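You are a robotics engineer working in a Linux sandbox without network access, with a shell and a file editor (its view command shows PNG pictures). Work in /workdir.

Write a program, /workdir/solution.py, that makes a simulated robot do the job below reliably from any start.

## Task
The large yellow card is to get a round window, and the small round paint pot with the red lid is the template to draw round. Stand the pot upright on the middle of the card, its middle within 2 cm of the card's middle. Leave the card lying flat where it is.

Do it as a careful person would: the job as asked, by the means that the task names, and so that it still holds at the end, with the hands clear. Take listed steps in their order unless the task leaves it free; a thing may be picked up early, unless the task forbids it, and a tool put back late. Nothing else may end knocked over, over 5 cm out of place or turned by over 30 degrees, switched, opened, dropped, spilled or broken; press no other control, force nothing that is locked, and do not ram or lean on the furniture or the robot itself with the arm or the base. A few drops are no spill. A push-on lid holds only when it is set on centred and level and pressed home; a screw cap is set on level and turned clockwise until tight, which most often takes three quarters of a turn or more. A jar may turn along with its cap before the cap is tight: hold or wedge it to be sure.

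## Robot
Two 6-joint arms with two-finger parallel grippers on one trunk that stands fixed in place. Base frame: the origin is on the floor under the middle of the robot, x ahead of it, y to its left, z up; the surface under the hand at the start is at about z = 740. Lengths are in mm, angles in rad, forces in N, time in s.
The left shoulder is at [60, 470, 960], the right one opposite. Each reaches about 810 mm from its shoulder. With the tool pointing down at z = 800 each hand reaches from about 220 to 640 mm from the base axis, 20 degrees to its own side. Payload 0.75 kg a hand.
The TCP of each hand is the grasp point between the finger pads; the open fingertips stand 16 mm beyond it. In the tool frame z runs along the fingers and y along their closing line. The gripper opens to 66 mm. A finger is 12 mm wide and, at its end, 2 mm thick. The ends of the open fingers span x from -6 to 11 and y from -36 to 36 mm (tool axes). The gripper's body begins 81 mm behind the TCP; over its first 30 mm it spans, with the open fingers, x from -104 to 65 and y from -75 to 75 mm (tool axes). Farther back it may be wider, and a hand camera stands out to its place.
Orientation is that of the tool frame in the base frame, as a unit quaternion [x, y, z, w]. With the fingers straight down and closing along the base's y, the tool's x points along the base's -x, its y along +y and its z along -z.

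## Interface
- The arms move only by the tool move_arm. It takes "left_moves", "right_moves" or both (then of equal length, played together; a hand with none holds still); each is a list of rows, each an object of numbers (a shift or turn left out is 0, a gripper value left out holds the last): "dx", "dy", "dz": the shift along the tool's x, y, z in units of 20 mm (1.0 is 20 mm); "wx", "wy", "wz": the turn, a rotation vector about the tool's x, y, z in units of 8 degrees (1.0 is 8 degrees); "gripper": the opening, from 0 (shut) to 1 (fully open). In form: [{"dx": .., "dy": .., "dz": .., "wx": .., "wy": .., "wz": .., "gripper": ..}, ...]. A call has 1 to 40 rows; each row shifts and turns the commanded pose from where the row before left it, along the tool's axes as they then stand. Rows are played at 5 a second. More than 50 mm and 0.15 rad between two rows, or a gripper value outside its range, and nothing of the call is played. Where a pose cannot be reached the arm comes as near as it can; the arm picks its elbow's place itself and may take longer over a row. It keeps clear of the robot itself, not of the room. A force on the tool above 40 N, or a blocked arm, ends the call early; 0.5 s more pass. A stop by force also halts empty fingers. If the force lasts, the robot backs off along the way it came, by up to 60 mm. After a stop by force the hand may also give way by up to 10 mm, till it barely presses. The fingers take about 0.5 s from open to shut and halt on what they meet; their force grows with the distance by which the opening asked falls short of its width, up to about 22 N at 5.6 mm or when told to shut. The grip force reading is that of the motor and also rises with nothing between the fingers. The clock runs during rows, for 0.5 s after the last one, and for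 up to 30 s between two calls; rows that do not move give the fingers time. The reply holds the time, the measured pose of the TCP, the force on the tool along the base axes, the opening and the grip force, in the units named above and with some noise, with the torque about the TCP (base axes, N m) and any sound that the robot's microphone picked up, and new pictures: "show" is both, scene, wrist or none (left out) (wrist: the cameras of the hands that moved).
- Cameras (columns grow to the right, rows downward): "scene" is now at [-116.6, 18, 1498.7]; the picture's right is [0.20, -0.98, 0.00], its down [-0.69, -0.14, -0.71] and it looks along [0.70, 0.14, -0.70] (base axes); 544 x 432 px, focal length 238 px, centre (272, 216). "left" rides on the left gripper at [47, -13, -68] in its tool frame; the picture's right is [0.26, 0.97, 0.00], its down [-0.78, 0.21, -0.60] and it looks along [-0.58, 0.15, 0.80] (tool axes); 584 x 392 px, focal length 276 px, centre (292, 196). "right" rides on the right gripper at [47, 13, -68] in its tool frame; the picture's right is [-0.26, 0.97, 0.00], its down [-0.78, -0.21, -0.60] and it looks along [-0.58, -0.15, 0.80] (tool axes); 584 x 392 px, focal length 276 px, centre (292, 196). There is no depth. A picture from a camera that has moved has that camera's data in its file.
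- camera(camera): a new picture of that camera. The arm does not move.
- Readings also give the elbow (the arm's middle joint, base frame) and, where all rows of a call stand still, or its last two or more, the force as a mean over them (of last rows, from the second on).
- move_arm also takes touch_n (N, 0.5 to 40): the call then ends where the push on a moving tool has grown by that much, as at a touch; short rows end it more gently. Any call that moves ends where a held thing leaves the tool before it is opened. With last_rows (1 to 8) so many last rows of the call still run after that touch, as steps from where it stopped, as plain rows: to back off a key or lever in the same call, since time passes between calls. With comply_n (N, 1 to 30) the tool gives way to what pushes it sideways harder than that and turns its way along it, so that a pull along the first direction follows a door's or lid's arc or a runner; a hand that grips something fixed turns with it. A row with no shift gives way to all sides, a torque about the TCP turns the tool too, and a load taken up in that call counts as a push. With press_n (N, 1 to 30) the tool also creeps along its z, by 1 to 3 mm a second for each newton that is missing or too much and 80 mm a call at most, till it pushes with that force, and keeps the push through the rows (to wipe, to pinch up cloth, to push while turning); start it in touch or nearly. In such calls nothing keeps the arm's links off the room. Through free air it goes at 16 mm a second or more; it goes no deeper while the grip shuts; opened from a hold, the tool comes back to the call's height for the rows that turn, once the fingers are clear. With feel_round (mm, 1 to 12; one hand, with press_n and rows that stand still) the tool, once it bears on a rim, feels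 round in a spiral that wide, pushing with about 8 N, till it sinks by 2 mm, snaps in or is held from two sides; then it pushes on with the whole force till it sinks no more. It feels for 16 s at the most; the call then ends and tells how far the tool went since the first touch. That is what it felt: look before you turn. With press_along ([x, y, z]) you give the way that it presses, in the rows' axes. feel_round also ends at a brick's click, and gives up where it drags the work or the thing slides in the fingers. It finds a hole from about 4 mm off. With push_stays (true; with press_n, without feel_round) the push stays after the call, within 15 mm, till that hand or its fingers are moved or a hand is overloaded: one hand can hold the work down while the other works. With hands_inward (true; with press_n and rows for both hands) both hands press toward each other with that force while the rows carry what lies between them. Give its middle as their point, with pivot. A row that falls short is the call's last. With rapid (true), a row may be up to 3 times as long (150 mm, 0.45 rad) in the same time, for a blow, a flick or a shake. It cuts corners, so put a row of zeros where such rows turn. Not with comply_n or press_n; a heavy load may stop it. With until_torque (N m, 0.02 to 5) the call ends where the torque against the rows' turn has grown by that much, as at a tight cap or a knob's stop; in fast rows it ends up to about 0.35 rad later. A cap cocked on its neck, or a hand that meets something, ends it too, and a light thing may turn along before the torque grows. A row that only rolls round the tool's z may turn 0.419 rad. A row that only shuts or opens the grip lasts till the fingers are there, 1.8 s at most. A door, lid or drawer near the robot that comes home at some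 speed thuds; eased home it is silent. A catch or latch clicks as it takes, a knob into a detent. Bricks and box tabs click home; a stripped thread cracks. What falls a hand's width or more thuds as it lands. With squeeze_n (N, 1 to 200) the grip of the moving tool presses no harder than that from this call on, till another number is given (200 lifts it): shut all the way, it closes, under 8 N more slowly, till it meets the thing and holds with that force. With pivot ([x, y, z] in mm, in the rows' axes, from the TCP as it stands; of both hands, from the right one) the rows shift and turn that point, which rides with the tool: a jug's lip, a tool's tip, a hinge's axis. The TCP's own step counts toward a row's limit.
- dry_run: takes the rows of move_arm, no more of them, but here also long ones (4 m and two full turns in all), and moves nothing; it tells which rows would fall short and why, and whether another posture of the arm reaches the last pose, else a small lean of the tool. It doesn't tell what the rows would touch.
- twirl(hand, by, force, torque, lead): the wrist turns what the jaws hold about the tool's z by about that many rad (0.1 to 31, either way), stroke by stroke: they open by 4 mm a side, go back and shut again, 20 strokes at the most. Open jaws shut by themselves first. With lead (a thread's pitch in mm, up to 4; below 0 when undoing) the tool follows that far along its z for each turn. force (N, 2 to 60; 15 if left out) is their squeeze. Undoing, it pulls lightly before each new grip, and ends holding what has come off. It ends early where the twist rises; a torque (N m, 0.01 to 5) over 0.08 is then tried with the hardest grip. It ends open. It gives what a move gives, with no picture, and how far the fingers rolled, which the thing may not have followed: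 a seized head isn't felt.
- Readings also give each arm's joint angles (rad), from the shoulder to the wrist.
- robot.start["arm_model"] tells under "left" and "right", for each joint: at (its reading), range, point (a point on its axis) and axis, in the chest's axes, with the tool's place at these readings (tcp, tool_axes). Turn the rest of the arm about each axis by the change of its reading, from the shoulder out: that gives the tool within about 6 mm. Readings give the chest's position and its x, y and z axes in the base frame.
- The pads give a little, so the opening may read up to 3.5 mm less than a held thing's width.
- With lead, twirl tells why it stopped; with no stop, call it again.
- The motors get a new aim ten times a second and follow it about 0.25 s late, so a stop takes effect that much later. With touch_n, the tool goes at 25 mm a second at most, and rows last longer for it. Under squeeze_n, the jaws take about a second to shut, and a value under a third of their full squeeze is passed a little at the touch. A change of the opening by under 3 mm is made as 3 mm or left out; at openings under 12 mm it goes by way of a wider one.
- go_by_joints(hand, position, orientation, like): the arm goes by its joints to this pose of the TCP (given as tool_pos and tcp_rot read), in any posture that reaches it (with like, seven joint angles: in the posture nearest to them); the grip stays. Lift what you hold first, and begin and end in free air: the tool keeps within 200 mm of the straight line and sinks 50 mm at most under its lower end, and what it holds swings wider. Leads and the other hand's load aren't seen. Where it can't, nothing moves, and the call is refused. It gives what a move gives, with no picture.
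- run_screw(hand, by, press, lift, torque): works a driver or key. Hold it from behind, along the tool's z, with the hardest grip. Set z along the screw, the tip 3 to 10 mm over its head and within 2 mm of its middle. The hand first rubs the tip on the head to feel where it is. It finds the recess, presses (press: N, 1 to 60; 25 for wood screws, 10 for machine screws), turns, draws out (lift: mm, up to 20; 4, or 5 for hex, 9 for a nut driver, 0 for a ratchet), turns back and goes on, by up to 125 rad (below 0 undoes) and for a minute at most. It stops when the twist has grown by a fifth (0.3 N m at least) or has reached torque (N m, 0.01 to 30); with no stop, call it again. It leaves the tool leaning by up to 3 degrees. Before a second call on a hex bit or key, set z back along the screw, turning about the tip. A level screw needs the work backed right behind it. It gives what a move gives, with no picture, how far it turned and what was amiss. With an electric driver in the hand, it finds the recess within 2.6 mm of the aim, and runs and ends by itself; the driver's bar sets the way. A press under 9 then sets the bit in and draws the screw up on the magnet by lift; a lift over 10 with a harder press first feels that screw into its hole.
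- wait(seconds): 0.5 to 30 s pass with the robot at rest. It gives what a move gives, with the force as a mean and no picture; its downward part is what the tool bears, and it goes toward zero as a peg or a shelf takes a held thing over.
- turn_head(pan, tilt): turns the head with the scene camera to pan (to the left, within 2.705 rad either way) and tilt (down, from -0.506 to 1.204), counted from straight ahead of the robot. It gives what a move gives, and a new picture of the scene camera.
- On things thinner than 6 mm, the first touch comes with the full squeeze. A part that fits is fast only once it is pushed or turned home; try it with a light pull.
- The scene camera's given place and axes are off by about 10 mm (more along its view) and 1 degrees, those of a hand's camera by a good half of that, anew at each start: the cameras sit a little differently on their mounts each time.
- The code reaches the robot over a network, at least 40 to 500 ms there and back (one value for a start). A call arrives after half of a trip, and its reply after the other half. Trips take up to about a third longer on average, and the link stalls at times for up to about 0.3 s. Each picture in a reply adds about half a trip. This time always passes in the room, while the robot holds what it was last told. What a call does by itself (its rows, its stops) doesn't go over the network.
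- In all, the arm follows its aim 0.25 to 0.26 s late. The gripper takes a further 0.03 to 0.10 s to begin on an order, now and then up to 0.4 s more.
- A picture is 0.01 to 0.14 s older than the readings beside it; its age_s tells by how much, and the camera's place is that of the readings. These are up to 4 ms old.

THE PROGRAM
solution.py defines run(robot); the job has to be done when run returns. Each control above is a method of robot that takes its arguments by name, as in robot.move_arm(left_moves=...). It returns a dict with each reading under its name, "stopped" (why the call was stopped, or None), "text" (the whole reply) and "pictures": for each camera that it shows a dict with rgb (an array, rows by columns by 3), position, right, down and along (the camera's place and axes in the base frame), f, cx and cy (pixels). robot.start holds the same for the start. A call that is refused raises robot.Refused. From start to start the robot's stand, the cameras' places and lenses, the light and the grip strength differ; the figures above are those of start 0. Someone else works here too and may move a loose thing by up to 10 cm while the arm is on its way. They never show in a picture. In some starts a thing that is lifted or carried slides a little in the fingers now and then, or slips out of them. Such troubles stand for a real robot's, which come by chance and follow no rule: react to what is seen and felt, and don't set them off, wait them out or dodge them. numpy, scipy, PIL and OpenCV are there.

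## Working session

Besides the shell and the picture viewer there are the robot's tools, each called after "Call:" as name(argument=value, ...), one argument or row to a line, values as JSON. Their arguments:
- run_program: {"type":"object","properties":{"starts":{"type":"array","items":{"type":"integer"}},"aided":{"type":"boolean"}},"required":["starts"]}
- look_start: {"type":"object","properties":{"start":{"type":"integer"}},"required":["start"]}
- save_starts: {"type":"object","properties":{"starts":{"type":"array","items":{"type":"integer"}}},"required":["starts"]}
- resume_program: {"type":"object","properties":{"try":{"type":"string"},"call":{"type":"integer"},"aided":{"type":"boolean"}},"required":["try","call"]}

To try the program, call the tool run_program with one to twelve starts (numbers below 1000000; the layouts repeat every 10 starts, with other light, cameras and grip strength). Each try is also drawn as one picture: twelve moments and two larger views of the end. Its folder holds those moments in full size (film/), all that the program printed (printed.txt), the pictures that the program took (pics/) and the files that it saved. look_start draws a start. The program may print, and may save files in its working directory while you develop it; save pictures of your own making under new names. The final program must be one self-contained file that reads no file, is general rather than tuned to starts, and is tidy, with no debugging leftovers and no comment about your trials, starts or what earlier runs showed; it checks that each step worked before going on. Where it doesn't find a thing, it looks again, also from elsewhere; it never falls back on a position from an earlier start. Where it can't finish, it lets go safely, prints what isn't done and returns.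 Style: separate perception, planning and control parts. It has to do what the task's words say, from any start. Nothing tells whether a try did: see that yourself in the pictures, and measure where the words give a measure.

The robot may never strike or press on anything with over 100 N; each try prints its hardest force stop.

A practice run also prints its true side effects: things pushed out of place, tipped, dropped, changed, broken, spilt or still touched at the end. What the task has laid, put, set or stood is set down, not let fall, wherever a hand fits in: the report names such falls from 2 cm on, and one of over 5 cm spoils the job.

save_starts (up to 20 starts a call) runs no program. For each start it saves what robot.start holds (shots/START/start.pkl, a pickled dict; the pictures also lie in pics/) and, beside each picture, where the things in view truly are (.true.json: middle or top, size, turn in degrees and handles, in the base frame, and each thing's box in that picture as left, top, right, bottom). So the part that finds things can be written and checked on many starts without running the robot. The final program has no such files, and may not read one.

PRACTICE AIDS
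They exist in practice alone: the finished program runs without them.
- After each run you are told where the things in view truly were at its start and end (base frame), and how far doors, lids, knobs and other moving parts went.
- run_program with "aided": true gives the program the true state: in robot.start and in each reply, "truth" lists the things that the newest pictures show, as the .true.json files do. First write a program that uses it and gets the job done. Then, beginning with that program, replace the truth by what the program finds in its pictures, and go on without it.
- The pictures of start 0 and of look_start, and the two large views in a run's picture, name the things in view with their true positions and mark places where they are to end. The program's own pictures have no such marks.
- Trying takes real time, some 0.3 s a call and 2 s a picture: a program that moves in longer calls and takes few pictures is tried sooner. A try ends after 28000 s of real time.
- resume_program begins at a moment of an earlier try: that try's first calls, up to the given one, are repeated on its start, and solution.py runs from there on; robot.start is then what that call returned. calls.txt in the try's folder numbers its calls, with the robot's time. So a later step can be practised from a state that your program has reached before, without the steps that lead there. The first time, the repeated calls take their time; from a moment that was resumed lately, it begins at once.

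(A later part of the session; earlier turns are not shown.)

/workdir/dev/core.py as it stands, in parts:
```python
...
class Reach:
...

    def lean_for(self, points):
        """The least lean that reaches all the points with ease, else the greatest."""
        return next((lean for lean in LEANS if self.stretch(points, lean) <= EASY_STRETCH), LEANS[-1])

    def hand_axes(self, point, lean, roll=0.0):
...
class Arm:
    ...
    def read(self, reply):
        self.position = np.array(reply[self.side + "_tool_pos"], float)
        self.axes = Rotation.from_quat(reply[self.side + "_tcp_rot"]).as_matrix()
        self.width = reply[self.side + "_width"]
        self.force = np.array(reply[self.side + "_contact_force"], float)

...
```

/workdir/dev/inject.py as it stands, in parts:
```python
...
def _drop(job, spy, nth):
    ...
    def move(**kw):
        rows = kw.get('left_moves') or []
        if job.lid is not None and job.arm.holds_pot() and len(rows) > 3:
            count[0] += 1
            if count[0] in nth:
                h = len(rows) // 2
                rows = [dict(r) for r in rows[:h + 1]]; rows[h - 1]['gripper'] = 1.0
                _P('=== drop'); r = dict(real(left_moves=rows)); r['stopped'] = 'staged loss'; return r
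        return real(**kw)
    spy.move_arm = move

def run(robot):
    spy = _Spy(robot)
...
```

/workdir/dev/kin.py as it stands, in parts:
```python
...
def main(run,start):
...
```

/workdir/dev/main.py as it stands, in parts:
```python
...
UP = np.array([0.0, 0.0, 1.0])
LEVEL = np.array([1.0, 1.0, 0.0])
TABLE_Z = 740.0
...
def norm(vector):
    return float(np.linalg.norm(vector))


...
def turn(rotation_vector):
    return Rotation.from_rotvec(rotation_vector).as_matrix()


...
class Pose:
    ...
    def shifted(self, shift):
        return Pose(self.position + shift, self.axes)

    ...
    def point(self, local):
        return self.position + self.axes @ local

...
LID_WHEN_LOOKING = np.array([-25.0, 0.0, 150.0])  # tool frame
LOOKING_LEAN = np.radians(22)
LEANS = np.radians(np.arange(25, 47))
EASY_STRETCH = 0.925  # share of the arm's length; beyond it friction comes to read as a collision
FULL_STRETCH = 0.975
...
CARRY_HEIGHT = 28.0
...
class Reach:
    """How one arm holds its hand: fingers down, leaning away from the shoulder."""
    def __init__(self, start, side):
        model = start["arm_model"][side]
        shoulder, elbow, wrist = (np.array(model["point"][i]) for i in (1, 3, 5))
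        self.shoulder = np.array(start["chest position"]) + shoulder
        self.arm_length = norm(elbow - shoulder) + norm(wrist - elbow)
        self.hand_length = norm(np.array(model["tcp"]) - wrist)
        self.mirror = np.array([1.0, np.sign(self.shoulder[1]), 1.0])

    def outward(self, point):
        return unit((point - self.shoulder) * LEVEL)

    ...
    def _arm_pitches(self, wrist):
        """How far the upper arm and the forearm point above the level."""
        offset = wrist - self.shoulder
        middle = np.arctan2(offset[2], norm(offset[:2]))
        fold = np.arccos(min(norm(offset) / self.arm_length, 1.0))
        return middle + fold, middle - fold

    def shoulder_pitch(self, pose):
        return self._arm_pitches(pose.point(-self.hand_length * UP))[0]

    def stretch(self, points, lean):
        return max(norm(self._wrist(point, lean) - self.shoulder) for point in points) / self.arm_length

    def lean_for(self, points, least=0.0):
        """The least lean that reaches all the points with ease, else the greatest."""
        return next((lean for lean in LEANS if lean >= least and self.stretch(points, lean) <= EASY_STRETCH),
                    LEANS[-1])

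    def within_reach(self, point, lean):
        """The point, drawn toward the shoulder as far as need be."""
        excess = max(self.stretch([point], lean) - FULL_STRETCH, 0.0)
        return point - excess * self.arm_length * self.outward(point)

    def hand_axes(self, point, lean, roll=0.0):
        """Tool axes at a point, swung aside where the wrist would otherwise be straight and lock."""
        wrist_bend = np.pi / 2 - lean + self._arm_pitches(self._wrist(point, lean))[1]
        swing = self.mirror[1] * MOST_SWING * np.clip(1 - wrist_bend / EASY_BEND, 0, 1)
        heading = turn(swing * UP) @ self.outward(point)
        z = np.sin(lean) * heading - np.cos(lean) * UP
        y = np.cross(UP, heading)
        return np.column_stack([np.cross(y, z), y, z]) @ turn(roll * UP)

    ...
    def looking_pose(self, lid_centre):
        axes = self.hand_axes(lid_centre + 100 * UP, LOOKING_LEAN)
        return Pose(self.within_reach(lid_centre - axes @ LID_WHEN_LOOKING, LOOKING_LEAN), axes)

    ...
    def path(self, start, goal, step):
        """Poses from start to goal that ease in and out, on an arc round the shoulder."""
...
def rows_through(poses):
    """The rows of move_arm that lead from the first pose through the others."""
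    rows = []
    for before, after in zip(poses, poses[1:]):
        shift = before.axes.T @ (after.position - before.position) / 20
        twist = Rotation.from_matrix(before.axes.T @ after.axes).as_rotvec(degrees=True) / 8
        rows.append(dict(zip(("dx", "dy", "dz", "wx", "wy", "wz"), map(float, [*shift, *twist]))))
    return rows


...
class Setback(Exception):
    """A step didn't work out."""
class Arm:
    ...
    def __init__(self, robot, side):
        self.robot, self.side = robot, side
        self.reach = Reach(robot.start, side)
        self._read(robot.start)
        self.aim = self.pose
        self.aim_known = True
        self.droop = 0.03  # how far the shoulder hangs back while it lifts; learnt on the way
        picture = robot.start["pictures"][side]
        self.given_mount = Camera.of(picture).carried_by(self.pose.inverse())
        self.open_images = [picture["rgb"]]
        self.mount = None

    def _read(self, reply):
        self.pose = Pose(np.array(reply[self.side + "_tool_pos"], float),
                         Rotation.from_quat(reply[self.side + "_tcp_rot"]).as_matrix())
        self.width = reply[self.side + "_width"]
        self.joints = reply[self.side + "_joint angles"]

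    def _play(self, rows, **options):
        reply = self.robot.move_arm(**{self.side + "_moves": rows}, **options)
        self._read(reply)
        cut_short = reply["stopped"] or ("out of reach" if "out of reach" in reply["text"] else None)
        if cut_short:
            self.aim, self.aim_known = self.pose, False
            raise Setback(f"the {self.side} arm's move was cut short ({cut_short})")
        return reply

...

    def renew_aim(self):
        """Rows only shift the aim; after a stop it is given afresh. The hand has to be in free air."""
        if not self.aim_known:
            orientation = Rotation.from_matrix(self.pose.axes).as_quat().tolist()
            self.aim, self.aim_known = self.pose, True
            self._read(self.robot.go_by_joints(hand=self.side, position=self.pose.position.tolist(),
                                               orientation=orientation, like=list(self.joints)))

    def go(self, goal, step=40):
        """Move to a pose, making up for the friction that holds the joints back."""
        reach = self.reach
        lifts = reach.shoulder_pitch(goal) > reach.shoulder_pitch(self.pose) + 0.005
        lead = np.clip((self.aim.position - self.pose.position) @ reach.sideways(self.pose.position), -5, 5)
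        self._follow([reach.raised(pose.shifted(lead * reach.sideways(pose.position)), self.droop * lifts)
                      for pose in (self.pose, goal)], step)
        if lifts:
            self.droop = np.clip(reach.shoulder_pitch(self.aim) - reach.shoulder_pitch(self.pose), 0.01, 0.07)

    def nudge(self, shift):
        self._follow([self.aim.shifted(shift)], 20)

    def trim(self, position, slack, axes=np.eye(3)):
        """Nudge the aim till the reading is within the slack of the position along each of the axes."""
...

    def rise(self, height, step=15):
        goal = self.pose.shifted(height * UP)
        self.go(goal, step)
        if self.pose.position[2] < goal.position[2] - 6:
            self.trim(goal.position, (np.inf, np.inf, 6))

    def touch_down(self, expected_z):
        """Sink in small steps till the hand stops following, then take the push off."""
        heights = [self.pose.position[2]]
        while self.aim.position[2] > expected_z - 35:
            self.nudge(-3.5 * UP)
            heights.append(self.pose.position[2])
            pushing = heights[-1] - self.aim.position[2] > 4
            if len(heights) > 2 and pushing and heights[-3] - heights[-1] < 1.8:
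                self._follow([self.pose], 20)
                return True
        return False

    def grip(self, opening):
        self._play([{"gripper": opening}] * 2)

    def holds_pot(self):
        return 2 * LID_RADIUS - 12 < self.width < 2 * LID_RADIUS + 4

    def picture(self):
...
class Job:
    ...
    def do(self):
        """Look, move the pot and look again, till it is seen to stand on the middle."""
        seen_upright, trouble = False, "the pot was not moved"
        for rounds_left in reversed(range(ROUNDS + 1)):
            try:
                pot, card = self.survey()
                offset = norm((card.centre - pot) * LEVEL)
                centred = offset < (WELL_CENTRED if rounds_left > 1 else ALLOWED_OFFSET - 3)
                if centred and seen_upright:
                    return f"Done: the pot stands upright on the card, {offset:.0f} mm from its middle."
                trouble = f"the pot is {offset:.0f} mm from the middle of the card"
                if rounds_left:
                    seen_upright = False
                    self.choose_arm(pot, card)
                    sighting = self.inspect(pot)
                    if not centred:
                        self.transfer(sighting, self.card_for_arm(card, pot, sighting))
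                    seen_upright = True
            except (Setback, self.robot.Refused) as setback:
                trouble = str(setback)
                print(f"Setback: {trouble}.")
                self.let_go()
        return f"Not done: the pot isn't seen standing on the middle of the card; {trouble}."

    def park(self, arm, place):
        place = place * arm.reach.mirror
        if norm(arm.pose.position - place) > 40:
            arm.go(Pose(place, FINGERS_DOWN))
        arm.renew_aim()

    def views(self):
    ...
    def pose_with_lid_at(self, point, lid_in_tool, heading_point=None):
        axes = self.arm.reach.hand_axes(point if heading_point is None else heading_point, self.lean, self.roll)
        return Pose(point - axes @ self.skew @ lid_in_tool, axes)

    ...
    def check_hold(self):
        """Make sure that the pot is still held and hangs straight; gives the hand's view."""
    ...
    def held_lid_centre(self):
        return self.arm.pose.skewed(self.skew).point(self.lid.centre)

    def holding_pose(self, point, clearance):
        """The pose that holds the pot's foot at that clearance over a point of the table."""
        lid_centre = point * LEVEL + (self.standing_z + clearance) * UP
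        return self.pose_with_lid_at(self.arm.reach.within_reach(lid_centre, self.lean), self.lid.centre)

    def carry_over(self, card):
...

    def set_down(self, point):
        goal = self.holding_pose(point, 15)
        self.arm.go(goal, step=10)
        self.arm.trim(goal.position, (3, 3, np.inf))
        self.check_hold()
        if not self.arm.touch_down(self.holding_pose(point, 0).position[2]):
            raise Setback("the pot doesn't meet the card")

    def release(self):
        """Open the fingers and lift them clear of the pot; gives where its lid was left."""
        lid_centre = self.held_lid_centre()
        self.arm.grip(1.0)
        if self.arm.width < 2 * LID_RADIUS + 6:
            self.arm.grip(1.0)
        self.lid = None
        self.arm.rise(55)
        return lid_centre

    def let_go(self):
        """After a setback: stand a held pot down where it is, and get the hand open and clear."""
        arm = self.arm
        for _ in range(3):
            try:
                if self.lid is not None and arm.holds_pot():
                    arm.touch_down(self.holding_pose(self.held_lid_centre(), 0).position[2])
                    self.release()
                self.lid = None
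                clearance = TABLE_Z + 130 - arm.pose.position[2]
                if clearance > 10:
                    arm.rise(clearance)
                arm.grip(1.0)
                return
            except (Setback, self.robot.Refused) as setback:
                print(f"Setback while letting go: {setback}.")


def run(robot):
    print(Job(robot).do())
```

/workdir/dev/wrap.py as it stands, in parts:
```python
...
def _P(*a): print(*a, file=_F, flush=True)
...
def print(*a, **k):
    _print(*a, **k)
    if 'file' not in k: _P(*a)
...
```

```bash
cd /workdir; sed -n '/sight_held_lid/,$p' runs/010_start6/trace.txt | sed 's/move_arm //' | cut -c1-150 | head -50; python3 - <<'EOF'
import pickle,numpy as np
log=pickle.load(open('runs/010_start6/log.pkl','rb'))
for i,(n,k,r) in enumerate(log):
    if 'out of reach' in r['text']: print(i,len(k['left_moves']),r['text'][:420].replace('\n',' | '),r['left_joint angles']);break
m=log[0][2]['arm_model']['left'];print(m['range'])
log=pickle.load(open('runs/010_start0/log.pkl','rb'));last=None
for i,(n,k,r) in enumerate(log):
    t=r.get('truth') or []
    c=[o['centre'] for o in t if o['name']=='perforated card' and o['centre'][1]<300];p=[o['centre'] for o in t if o['name']=='paint pot']
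    if r.get('pictures') and c and c!=last: print(i,c,p);last=c
EOF
grep -A3 '=== drop' runs/010_start0/trace.txt | cut -c1-100; grep -B1 -A1 go_by runs/010_start0/trace.txt | cut -c1-100
```

```text
sight_held_lid [ 2.9 -0.1 -6.9] axis [1.7 3.6] truth ([431.0, 11.0, 777.0], 2)
   #20 t=28.3 l [439.3, 5.3, 794.6] F [8.1, -12.6, -10.8] w 48.0 
   #21 t=29.1 l [439.2, 4.7, 805.8] F [9.2, -14.9, -11.1] w 48.0 
   #22 t=29.9 l [439.1, 4.8, 806.1] F [9.6, -14.6, -10.9] w 48.0 
sight_held_lid [ 4.  -1.5 -8.9] axis [3.5 3.5] truth ([431.0, 11.0, 806.0], 1)
   #23 t=33.8 l [607.5, 70.0, 801.8] F [-16.2, 12.9, 5.9] w 48.0 
   #24 t=34.5 l [607.7, 69.8, 802.0] F [-14.8, 12.3, 5.3] w 48.0 
sight_held_lid [ 4.  -1.9 -9.1] axis [4.5 4.6] truth ([600.0, 76.0, 804.0], 2)
   #25 t=37.5 l [706.4, 113.8, 801.5] F [-25.0, 13.2, 5.0] w 48.0 
   #26 t=38.2 l [707.2, 113.7, 801.9] F [10.1, -6.7, 2.3] w 48.0 
sight_held_lid [ 2.9 -0.  -6.6] axis [3.6 3.3] truth ([702.0, 121.0, 805.0], 2)
measure_card [644.3 143.4 741.5] [198.8 149.2] moved [-3.6 -5.4 -1.1] card-lid [-57.   26.6 -62.9] truth ([702.0, 121.0, 805.0], 2)
   #27 t=39.5 l [707.1, 113.7, 801.2] F [-3.3, 2.6, 4.4] w 48.0 
Setback: the left arm's move was cut short (out of reach).
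   #28 t=40.4 l [706.6, 113.9, 797.6] F [11.4, -5.8, 3.7] w 48.0 
   #29 t=41.2 l [706.1, 113.9, 794.8] F [11.6, -5.3, 2.4] w 48.0 
   #30 t=42.0 l [706.0, 113.9, 794.4] F [-4.7, 2.8, 4.0] w 48.0 
Setback while letting go: the left arm's move was cut short (out of reach).
   #31 t=42.7 l [706.0, 114.2, 792.8] F [9.8, -4.3, 3.1] w 48.0 
   #32 t=43.5 l [705.0, 114.4, 788.9] F [10.4, -5.2, 2.6] w 48.0 
   #33 t=44.3 l [704.3, 114.4, 787.2] F [10.0, -5.1, 3.1] w 48.0 
Setback while letting go: the left arm's move was cut short (out of reach).
   #34 t=45.0 l [703.7, 115.0, 784.4] F [10.7, -5.3, 2.4] w 48.0 
   #35 t=45.8 l [703.6, 114.9, 782.2] F [10.8, -4.6, 2.8] w 48.0 
   #36 t=46.6 l [703.4, 114.9, 781.8] F [9.4, -4.8, 2.8] w 48.0 
Setback while letting go: the left arm's move was cut short (out of reach).
   #37 t=47.9 l [700.6, 115.4, 781.0] F [-29.4, 15.5, 4.7] w 48.0 stopped in row 4 (left hand): the force on the tool passed its limit at 40 N (the re
Setback: the left arm's move was cut short (stopped in row 4 (left hand): the force on the tool passed its limit at 40 N (the readings are from after 
   #38 t=48.7 l [700.3, 115.4, 779.7] F [-23.4, 13.0, 5.4] w 48.0 
   #39 t=49.5 l [700.5, 115.3, 776.0] F [-29.8, 16.2, 6.1] w 48.0 
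   #40 t=50.2 l [701.0, 115.3, 775.8] F [-10.8, 6.3, 5.5] w 48.0 
   #41 t=51.1 l [702.1, 114.8, 775.7] F [18.4, -10.7, 2.7] w 48.0 
   #42 t=51.9 l [702.7, 114.4, 775.5] F [22.3, -12.6, 0.0] w 48.0 
   #43 t=53.0 l [701.9, 114.9, 774.3] F [1.9, -1.6, 2.2] w 66.0 
   #44 t=55.2 l [703.3, 114.0, 834.1] F [28.0, -15.4, -7.5] w 66.0 
   #45 t=56.8 l [702.4, 114.6, 866.5] F [6.5, -4.0, -6.9] w 66.0 
   #46 t=57.8 l [702.4, 114.7, 867.0] F [5.6, -4.1, -7.0] w 66.0 
   #47 t=62.3 l [298.9, 369.9, 1022.8] F [11.6, -6.3, 2.3] w 66.0 
   #48 go_by_joints t=63.1 l [298.6, 370.2, 1022.4] F [2.7, -0.3, 6.6] w 66.0 
   #49 turn_head t=64.2 l [298.4, 370.2, 1022.2] F [2.4, 0.4, 6.6] w 66.0 
find_pot [682.3 120.4 776. ] truth None
find_card [629.7 145.4 740. ] [199.  148.9] truth None
   #50 t=68.3 l [609.7, 162.6, 895.4] F [-25.6, 14.7, -3.6] w 66.0 
   #51 t=69.0 l [609.8, 162.2, 895.3] F [-19.0, 11.0, -1.5] w 66.0 
sight_pot [-48.6  13.6 151. ] base [707.7 129.1 774.2] skew [-2.2 -1.2  0.8] truth ([697.0, 121.0, 779.0], 0)
   #52 t=72.9 l [302.0, 367.4, 1016.3] F [13.1, -6.3, 3.3] w 66.0 
   #53 turn_head t=74.0 l [301.5, 367.9, 1016.2] F [11.8, -4.9, 3.3] w 66.0 
find_pot [682.3 120.5 776. ] truth None
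find_card [629.6 145.4 740. ] [198.8 148.8] truth None
Done: the pot stands upright on the card, 10 mm from its middle.
27 4 clock: 39.5 | left_tool_pos: [707.1, 113.7, 801.2] | left_tcp_rot: [0.23, 0.892, -0.099, 0.376] | left_contact_force: [-3.3, 2.6, 4.4] | left_ft_torque: [0.17, 0.4, -0.01] | left_width: 48.0 | left_grasp_force: 32.9 | left_joint angles: [0.503, 1.23, 0.0, 0.555, 0.009, 0.56, -0.007] | left_elbow: [325.1, 324.0, 1004.0] | left hand out of reach, approached as far as the arm can: row 3 (row 3: joint 2 at its end (1 is at the shoulder);  [0.503, 1.23, 0.0, 0.555, 0.009, 0.56, -0.007]
[[-3.05433, 3.05433], [-1.81514, 1.22173], [0.0, 0.0], [0.03491, 3.10669], [-3.05433, 3.05433], [-1.8326, 2.19911], [-3.05433, 3.05433]]
0 [[643.0, 146.0, 744.0]] [[430.0, 10.0, 760.0]]
59 [[648.0, 144.0, 743.0]] [[648.0, 145.0, 763.0]]
69 [[652.0, 142.0, 743.0]] [[654.0, 141.0, 762.0]]
=== drop (2,)
   #1 move_arm t=2.2 l [301.5, 370.1, 1028.2] F [11.6, -6.1, 3.9] w 66.0 
   #2 move_arm t=5.5 r [301.3, -367.3, 1026.1] F [12.0, 6.7, 3.4] w 66.0 
   #3 turn_head t=6.8 l [300.2, 370.7, 1027.9] F [9.9, -5.1, 1.3] w 66.0 
--
=== drop
   #23 move_arm t=35.4 l [498.9, 48.8, 805.0] F [-13.3, 14.1, 4.5] w 66.0 
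Setback: the left arm's move was cut short (staged loss).
   #24 move_arm t=37.7 l [500.3, 49.0, 865.5] F [-2.3, 1.6, -9.8] w 66.0 
   #26 move_arm t=43.1 l [300.8, 368.4, 1026.0] F [11.6, -7.2, 4.5] w 66.0 
   #27 go_by_joints t=44.0 l [300.4, 368.4, 1025.6] F [0.5, -0.1, 4.2] w 66.0 
   #28 turn_head t=45.2 l [300.1, 368.4, 1025.2] F [0.7, -1.2, 4.3] w 66.0 
```

```bash
cd /workdir; sed -n '/#38 /,$p' runs/010_start0/trace.txt | sed 's/move_arm //; s/skew.*truth/truth/' | cut -c1-150 | head -52
```

```text
   #38 t=59.2 l [435.2, 56.8, 800.8] F [-11.4, 11.5, 6.1] w 66.0 
   #39 t=60.0 l [439.7, 49.0, 805.4] F [-10.3, 14.8, 4.9] w 66.0 
   #40 t=60.9 l [440.7, 49.4, 805.5] F [-7.9, 8.6, 5.0] w 66.0 
   #41 t=61.8 l [441.0, 49.7, 805.5] F [-7.3, 9.1, 4.1] w 66.0 
sight_pot [ 1.1 -0.8 35.5] base [458.8  41.1 776. ] truth ([452.0, 34.0, 776.0], 0)
   #42 t=63.3 l [445.8, 51.4, 782.5] F [-10.5, 12.5, 6.3] w 66.0 
   #43 t=64.1 l [452.1, 42.6, 788.4] F [-11.6, 13.6, 4.9] w 66.0 
   #44 t=65.0 l [453.6, 43.3, 788.5] F [-8.2, 9.8, 4.4] w 66.0 
   #45 t=65.9 l [453.9, 43.4, 788.5] F [-6.5, 8.9, 3.4] w 66.0 
sight_pot [ 2.6 -0.8 12.6] base [458.3  40.5 776.8] truth ([452.0, 34.0, 776.0], 0)
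   #46 t=67.6 l [456.6, 43.9, 766.2] F [-8.8, 10.3, 7.2] w 66.0 
   #47 t=68.5 l [461.1, 37.9, 772.8] F [-10.4, 14.5, 5.6] w 66.0 
   #48 t=69.4 l [461.3, 37.7, 772.9] F [-10.6, 14.6, 5.7] w 66.0 
sight_pot [ 1.3  1.2 -7.3] base [456.8  40.9 778. ] truth ([452.0, 34.0, 776.0], 0)
   #49 t=71.4 l [462.7, 36.9, 773.1] F [-1.2, 1.4, 4.2] w 48.1 
   #50 t=72.3 l [462.7, 37.0, 772.9] F [-1.9, -0.3, 4.0] w 48.1 
sight_held_lid [ 1.4  0.6 -7.7] axis [2.7 2.5] truth ([453.0, 33.0, 776.0], 0)
   #51 t=74.4 l [459.1, 42.1, 777.8] F [9.7, -11.1, -11.0] w 48.1 
   #52 t=75.3 l [458.9, 42.3, 777.9] F [8.7, -9.8, -10.9] w 48.1 
sight_held_lid [ 1.6  0.4 -8. ] axis [4.2 0.9] truth ([450.0, 38.0, 781.0], 2)
   #53 t=78.6 l [555.1, 98.9, 790.5] F [-17.3, 13.7, 4.7] w 48.1 
   #54 t=79.5 l [555.4, 98.8, 790.6] F [-15.2, 11.9, 3.9] w 48.1 
sight_held_lid [ 1.8  0.3 -8.4] axis [3.3 2.4] truth ([546.0, 94.0, 793.0], 1)
   #55 t=82.4 l [649.4, 152.6, 789.1] F [-25.4, 12.6, 3.3] w 48.1 
   #56 t=83.3 l [649.6, 152.5, 789.2] F [-24.4, 12.8, 4.0] w 48.1 
sight_held_lid [ 2.2  0.2 -8.4] axis [4.2 3.2] truth ([640.0, 147.0, 791.0], 1)
measure_card [650.7 152.5 744.9] [201.7 154.6] moved [-4.6  3.5  2.9] card-lid [  7.   -2.9 -49.9] truth ([640.0, 147.0, 791.0], 1)
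   #57 t=84.9 l [650.0, 154.0, 776.8] F [-22.2, 10.4, 5.5] w 48.1 
   #58 t=85.8 l [657.6, 149.9, 776.9] F [-25.7, 14.3, 4.8] w 48.1 
   #59 t=86.7 l [657.9, 149.8, 777.0] F [-25.4, 14.1, 5.4] w 48.1 
sight_held_lid [ 1.9  0.3 -8. ] axis [3.7 3.1] truth ([649.0, 145.0, 779.0], 1)
   #60 t=87.8 l [659.0, 149.5, 776.6] F [-23.6, 13.8, 8.5] w 48.1 
   #61 t=88.7 l [660.5, 148.6, 776.4] F [-23.1, 13.0, 9.4] w 48.1 
   #62 t=89.5 l [661.3, 148.1, 776.3] F [-20.4, 10.6, 10.8] w 48.1 
   #63 t=90.4 l [662.3, 147.5, 776.3] F [-22.0, 11.0, 11.4] w 48.1 
   #64 t=91.3 l [663.7, 146.9, 776.2] F [-21.8, 11.3, 13.9] w 48.1 
   #65 t=92.2 l [663.9, 146.8, 776.3] F [-0.1, 1.3, 7.6] w 48.1 
   #66 t=93.5 l [661.5, 148.0, 770.9] F [7.0, -3.1, 4.5] w 66.0 
   #67 t=95.8 l [659.6, 149.6, 822.1] F [1.6, -0.4, -8.4] w 66.0 
   #68 t=97.7 l [589.2, 186.8, 917.8] F [23.6, -12.6, -1.3] w 66.0 
   #69 t=98.6 l [588.1, 187.5, 917.8] F [19.9, -10.5, -1.8] w 66.0 
sight_pot [-25.5 -16.3 166.9] base [662.  146.7 770.6] truth ([654.0, 141.0, 779.0], 0)
   #70 t=102.4 l [298.6, 370.3, 1025.9] F [12.1, -6.3, 3.5] w 66.0 
   #71 turn_head t=103.6 l [298.2, 370.5, 1025.8] F [12.8, -5.6, 3.0] w 66.0 
find_pot [676.  121.6 776. ] truth None
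find_card [674.9 121.1 740. ] [201.1 153.7] truth None
Done: the pot stands upright on the card, 1 mm from its middle.
```

```bash
cd /workdir; cat > dev/lag.py <<'EOF'
import sys,pickle
sys.path.insert(0,'dev')
from main import *
np.set_printoptions(precision=1,suppress=True,linewidth=200)
log=pickle.load(open(f'runs/{sys.argv[1]}/log.pkl','rb'));ids=[int(a) for a in sys.argv[2:]]
P=lambda r:Pose(np.array(r['left_tool_pos']),Rotation.from_quat(r['left_tcp_rot']).as_matrix())
aim=P(log[0][2])
for i,(n,k,r) in enumerate(log):
    if n=='go_by_joints':
        aim=Pose(np.array(k['position']),Rotation.from_quat(k['orientation']).as_matrix());print(r['text'][-200:].split('|')[-1].split('\n')[-1])
    for w in k.get('left_moves') or []:
        g=lambda a:np.array([w.get(x,0) for x in a])
        aim=Pose(aim.point(20*g(('dx','dy','dz'))),aim.axes@turn(np.radians(8*g(('wx','wy','wz')))))
    if 'left_tool_pos' in r and i in ids:
        p=P(r);print(i,n,p.position,'read-aim',p.position-aim.position,np.degrees(Rotation.from_matrix(p.axes@aim.axes.T).as_rotvec()))
EOF
python3 dev/lag.py 010_start0 1 4 7 10 13 22 23 24 26 27 29 32 35 38 42 46 53 55;echo; python3 dev/lag.py 010_start4 4 7 12 14 16 30 32 34 36 38 40 42 62 64 66 68 70 72 74
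```

```text
1 move_arm [ 301.5  370.1 1028.2] read-aim [ 3.3 -0.6  0.4] [-0.1 -0.  -0. ]
4 move_arm [398.7  53.9 906.7] read-aim [-0.3  4.4  1. ] [ 0.5 -0.2  0.1]
7 move_arm [406.4  24.8 834.9] read-aim [3.7 1.3 6.7] [ 0.  -0.7  0.2]
10 move_arm [408.9  32.5 828.3] read-aim [1.8 1.  0.8] [ 0.3 -0.4  0.2]
13 move_arm [428.2  23.7 792.7] read-aim [-0.9  3.4  2.3] [ 0.7 -0.5  0.3]
22 move_arm [439.5  17.2 801.3] read-aim [ -1.5   6.7 -22.1] [2.1 1.  0.2]
23 move_arm [498.9  48.8 805. ] read-aim [-1.4  2.7  3.3] [ 0.7 -0.2 -0.2]
24 move_arm [500.3  49.  865.5] read-aim [ -2.4   3.9 -24.1] [2.1 1.4 0. ]
26 move_arm [ 300.8  368.4 1026. ] read-aim [ 2.9 -1.2  0.2] [-0.1 -0.2 -0.1]
head pan, tilt: [0.002, 0.85]
27 go_by_joints [ 300.4  368.4 1025.6] read-aim [-0.4  0.  -0.4] [-0.   0.1 -0. ]
29 move_arm [413.9  77.  898.2] read-aim [-3.4  5.3 -7.5] [1.  1.  0.2]
32 move_arm [426.6  49.6 824.4] read-aim [-0.2  2.4 -2.8] [0.5 0.8 0.1]
35 move_arm [426.1  52.2 820.4] read-aim [-2.5  0.5 -6.4] [ 0.8  0.8 -0. ]
38 move_arm [435.2  56.8 800.8] read-aim [-4.7  6.2 -6.2] [1.4 0.9 0.2]
42 move_arm [445.8  51.4 782.5] read-aim [-5.6  6.6 -7.2] [1.  1.  0.1]
46 move_arm [456.6  43.9 766.2] read-aim [-5.   4.9 -8.3] [1.2 0.9 0.1]
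53 move_arm [555.1  98.9 790.5] read-aim [ -8.    3.2 -10.1] [ 0.8  1.1 -0.1]
55 move_arm [649.4 152.6 789.1] read-aim [ -7.6   1.6 -11.3] [ 0.7  1.1 -0.3]

4 move_arm [340.6  77.8 906.5] read-aim [1.1 5.  0.8] [0.4 0.1 0.5]
7 move_arm [365.3  27.5 822.6] read-aim [0.5 3.1 1.9] [0.5 0.1 0.6]
12 move_arm [372.3  22.9 804. ] read-aim [-1.   1.9  2.2] [ 0.6 -0.1  0.3]
14 move_arm [376.5  15.  784.8] read-aim [0.8 3.7 2.5] [ 0.7 -0.1  0.4]
16 move_arm [381.1   7.  766.5] read-aim [1.2 4.1 1.3] [ 0.7 -0.1  0.4]
head pan, tilt: [0.002, 0.85]
30 move_arm [365.   28.7 815.5] read-aim [-4.6  4.2 -6.1] [ 1.1  0.6 -0.1]
32 move_arm [366.9  29.5 815.4] read-aim [-4.4  4.3 -6.4] [ 1.   0.6 -0.1]
34 move_arm [374.6  17.  798.4] read-aim [-4.3  3.8 -6.8] [ 0.5  0.6 -0.2]
36 move_arm [375.1  18.3 776.1] read-aim [-4.3  6.4 -6. ] [ 1.2  0.8 -0.2]
38 move_arm [380.4   8.3 780.2] read-aim [-0.9  5.1 -5.8] [ 0.8  0.5 -0.2]
40 move_arm [379.3   8.6 760.7] read-aim [-2.   5.6 -5.2] [ 0.9  0.6 -0.1]
42 move_arm [382.5   3.3 762.6] read-aim [-2.1  4.5 -9.3] [ 0.7  0.6 -0.1]
head pan, tilt: [0.002, 0.85]
62 move_arm [481.1 164.7 899.1] read-aim [-4.5  4.3 -6.6] [0.9 1.3 0.5]
66 move_arm [526.8 127.6 808.7] read-aim [-3.2  4.7 -7. ] [0.5 1.  0.5]
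68 move_arm [538.4 118.5 799.8] read-aim [-4.9  4.  -7.7] [ 0.7  0.6 -0. ]
70 move_arm [537.8 119.1 777.7] read-aim [-6.   3.8 -7.2] [1.  1.1 0. ]
72 move_arm [545.8 114.1 781. ] read-aim [-5.3  3.2 -7.8] [ 0.7  0.9 -0.1]
74 move_arm [551.2 109.  768.6] read-aim [-3.1  4.2 -8.1] [ 0.7  0.7 -0. ]
```

```bash
cd /workdir; python3 - <<'EOF'
import pickle,numpy as np,sys
sys.path.insert(0,'dev')
from main import *
log=pickle.load(open('runs/010_start6/log.pkl','rb'));st=log[0][2]
m=st['arm_model']['left'];R=Reach(st,'left')
print({k:np.round(v,2).tolist() for k,v in m.items() if k in('at','point','tcp')},R.arm_length,R.hand_length)
print(log[27][2]['text'][330:])
P=lambda r:Pose(np.array(r['left_tool_pos']),Rotation.from_quat(r['left_tcp_rot']).as_matrix())
for i in(0,4,16,23,25,27,33,41):
    r=log[i][2];print(i,r['left_joint angles'][1],round(R.shoulder_pitch(P(r)),3),round(r['left_joint angles'][1]+R.shoulder_pitch(P(r)),3), round(norm(P(r).point(-R.hand_length*UP)-R.shoulder)/R.arm_length,3))
EOF
```

```text
{'at': [0.62, 0.16, 0.0, 1.44, 0.0, 1.56, 0.62], 'point': [[60.0, 470.0, -48.0], [60.0, 470.0, 0.0], [60.0, 470.0, 0.0], [145.7, 408.7, 287.1], [308.4, 292.5, 282.0], [389.7, 234.3, 279.5], [388.5, 235.0, 174.8]], 'tcp': [387.5, 235.7, 79.8]} 605.8396427191625 199.7170248126083
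pproached as far as the arm can: row 3 (row 3: joint 2 at its end (1 is at the shoulder); short by 7.0 mm and 0.0 rad)
right_tool_pos: [296.7, -371.2, 1027.9]
right_tcp_rot: [-0.001, 1.0, 0.01, 0.011]
right_contact_force: [3.0, 1.8, -0.8]
right_ft_torque: [-0.03, 0.13, -0.01]
right_width: 66.0
right_grasp_force: 0.1
right_joint angles: [0.387, -0.351, 0.0, 2.037, 0.009, 1.428, 0.384]
right_elbow: [16.1, -488.0, 1261.9]
left joints allow a turn about the tool's z of: [2.967, -2.967]
chest position: [-0.0, -0.0, 960.0]
chest axes: [[1.0, 0.0, 0.0], [0.0, 1.0, 0.0], [0.0, 0.0, 1.0]]
head pan, tilt: [0.002, 0.85]
0 0.155 1.226 1.381 0.813
4 0.347 1.037 1.384 0.74
16 0.846 0.535 1.381 0.809
23 0.956 0.422 1.378 0.898
25 1.229 0.149 1.378 0.984
27 1.23 0.148 1.378 0.984
33 1.232 0.144 1.376 0.98
41 1.232 0.145 1.377 0.975
```

```bash
cd /workdir; python3 - <<'EOF'
s=open('dev/main.py').read()
def rep(a,b):
    global s
    assert s.count(a)==1,(s.count(a),a)
    s=s.replace(a,b)
def between(a,b): return s[s.index(a):s.index(b)]
# drop the re-anchoring
rep('''        self.joints = reply[self.side + "_joint angles"]\n''','')
rep("        self.aim_known = True\n","")
rep("            self.aim, self.aim_known = self.pose, False\n","            self.aim = self.pose\n")
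rep(between("    def renew_aim(","    def go(self, goal"),"")
rep("        arm.renew_aim()\n","")
# joint limit
rep('''        self.mirror = np.array([1.0, np.sign(self.shoulder[1]), 1.0])
''','''        self.mirror = np.array([1.0, np.sign(self.shoulder[1]), 1.0])
        pitch = self._arm_pitches(self.shoulder + wrist - shoulder)[0]
        self.least_pitch = pitch + model["at"][1] - model["range"][1][1]
''')
rep(between("    def within_reach(","    def hand_axes("),'''    def within_reach(self, pose, sink):
        """The pose, drawn toward the shoulder till the arm can also sink by that much from it."""
        for _ in range(250):
            wrist = pose.point(-self.hand_length * UP) - sink * UP
            if (norm(wrist - self.shoulder) <= FULL_STRETCH * self.arm_length
                    and self._arm_pitches(wrist)[0] >= self.least_pitch):
                break
            pose = pose.shifted(-2 * self.outward(pose.position))
        return pose

''')
rep("return Pose(self.within_reach(lid_centre - axes @ LID_WHEN_LOOKING, LOOKING_LEAN), axes)","return self.within_reach(Pose(lid_centre - axes @ LID_WHEN_LOOKING, axes), sink=0)")
rep('''    def lean_for(self, points, least=0.0):
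        """The least lean that reaches all the points with ease, else the greatest."""
        return next((lean for lean in LEANS if lean >= least and self.stretch(points, lean) <= EASY_STRETCH),
                    LEANS[-1])
''','''    def lean_for(self, points):
        """The least lean that reaches all the points with ease, else the greatest."""
        return next((lean for lean in LEANS if self.stretch(points, lean) <= EASY_STRETCH), LEANS[-1])
''')
rep(between("    def rise(self","    def grip(self"),'''    def rise(self, height, step=15):
        """Move straight up, till the readings show the height gained."""
        goal = self.pose.shifted(height * UP)
        self.go(goal, step)
        for _ in range(4):
            missing = goal.position[2] - self.pose.position[2]
            if missing < 6:
                return
            self.nudge(min(missing, 20) * UP)
        raise Setback("the hand doesn't rise")

    def touch_down(self, expected_z):
        """Sink in small steps till the hand stops following, then take the push off."""
        heights = [self.pose.position[2]]
        while self.aim.position[2] > expected_z - 35:
            self.nudge(-3.5 * UP)
            heights.append(self.pose.position[2])
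            stalled = len(heights) > 2 and heights[-3] - heights[-1] < 1.8
            if stalled and (heights[-1] < expected_z + 6 or heights[-1] - self.aim.position[2] > 10):
                self.nudge(8 * UP)
                return
        raise Setback("the pot doesn't meet anything to stand on")

''')
rep('''        return self.pose_with_lid_at(self.arm.reach.within_reach(lid_centre, self.lean), self.lid.centre)
''','''        return self.arm.reach.within_reach(self.pose_with_lid_at(lid_centre, self.lid.centre), clearance + 12)
''')
rep(between("    def set_down(","    def release("),'''    def set_down(self, point):
        """Line up over the point while well clear of the card, then go straight down."""
        arm = self.arm
        arm.trim(self.holding_pose(point, CARRY_HEIGHT).position, (3, 3, np.inf))
        arm.nudge(-np.clip(self.held_lid_centre()[2] - self.standing_z - 16, 0, 20) * UP)
        self.check_hold()
        arm.touch_down(self.holding_pose(point, 0).position[2])

''')
rep(between("    def let_go(","def run("),'''    def let_go(self):
        """After a setback: stand a held pot down where it is and get the hand open and clear; tells if it is."""
        arm = self.arm
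        for tried in range(4):
            try:
                if tried:
                    arm.nudge(-10 * arm.reach.outward(arm.pose.position))
                if self.lid is not None and arm.holds_pot():
                    arm.touch_down(self.holding_pose(self.held_lid_centre(), 0).position[2])
                    self.release()
                self.lid = None
                clearance = TABLE_Z + 130 - arm.pose.position[2]
                if clearance > 10:
                    arm.rise(clearance)
                arm.grip(1.0)
                return True
            except (Setback, self.robot.Refused) as setback:
                print(f"Setback while letting go: {setback}.")
        return False


''')
rep('''                self.let_go()
        return f"Not done''','''                if not self.let_go():
                    break
        return f"Not done''')
open('dev/main.py','w').write(s)

s=open('dev/inject.py').read()
rep(between("                h = len(rows) // 2","        return real(**kw)"),'''                _P('=== drop')
                if count[0] == 1: return real(left_moves=rows, touch_n=8)
                rows = [dict(r) for r in rows]; rows[len(rows) // 2 - 1]['gripper'] = 0.83
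                return real(left_moves=rows)
''')
open('dev/inject.py','w').write(s)
EOF
python3 - <<'EOF'
import pickle,numpy as np,sys
sys.path.insert(0,'/workdir/dev')
from main import *
st=pickle.load(open('/workdir/shots/0/start.pkl','rb'))
for side in('left','right'):
  R=Reach(st,side);print(R.least_pitch)
R=Reach(st,'left')
for L in (30,34,38,42,46,50,55):
    p=R.shoulder*LEVEL+[800,0,776];L=np.radians(L)
    for k in range(4):
        q=R.within_reach(Pose(p,R.hand_axes(p,L)),12);p=q.position+[5,0,0]
    print(round(np.degrees(L)),q.position[0]-60,round(norm(q.point(-R.hand_length*UP)-R.shoulder)/R.arm_length,3),round(R.stretch([q.position],L),3))
EOF
```

```text
0.16042830378611317
0.15937312511408663
30 689.0 0.972 0.972
34 701.0 0.973 0.973
38 711.0 0.971 0.971
42 719.0 0.968 0.968
46 725.0 0.962 0.962
50 729.0 0.959 0.955
55 715.0 0.951 0.917
```

```bash
cd /workdir; cat dev/main.py dev/wrap.py dev/inject.py > solution.py; cat >> solution.py <<'EOF'
_PLAN={0:('drop',(2,)),4:('drop',(1,4)),6:('far',(55,-35)),10:('pot',(45,-88)),5:('pot',(45,30))}
EOF
```

```text
(no output)
```

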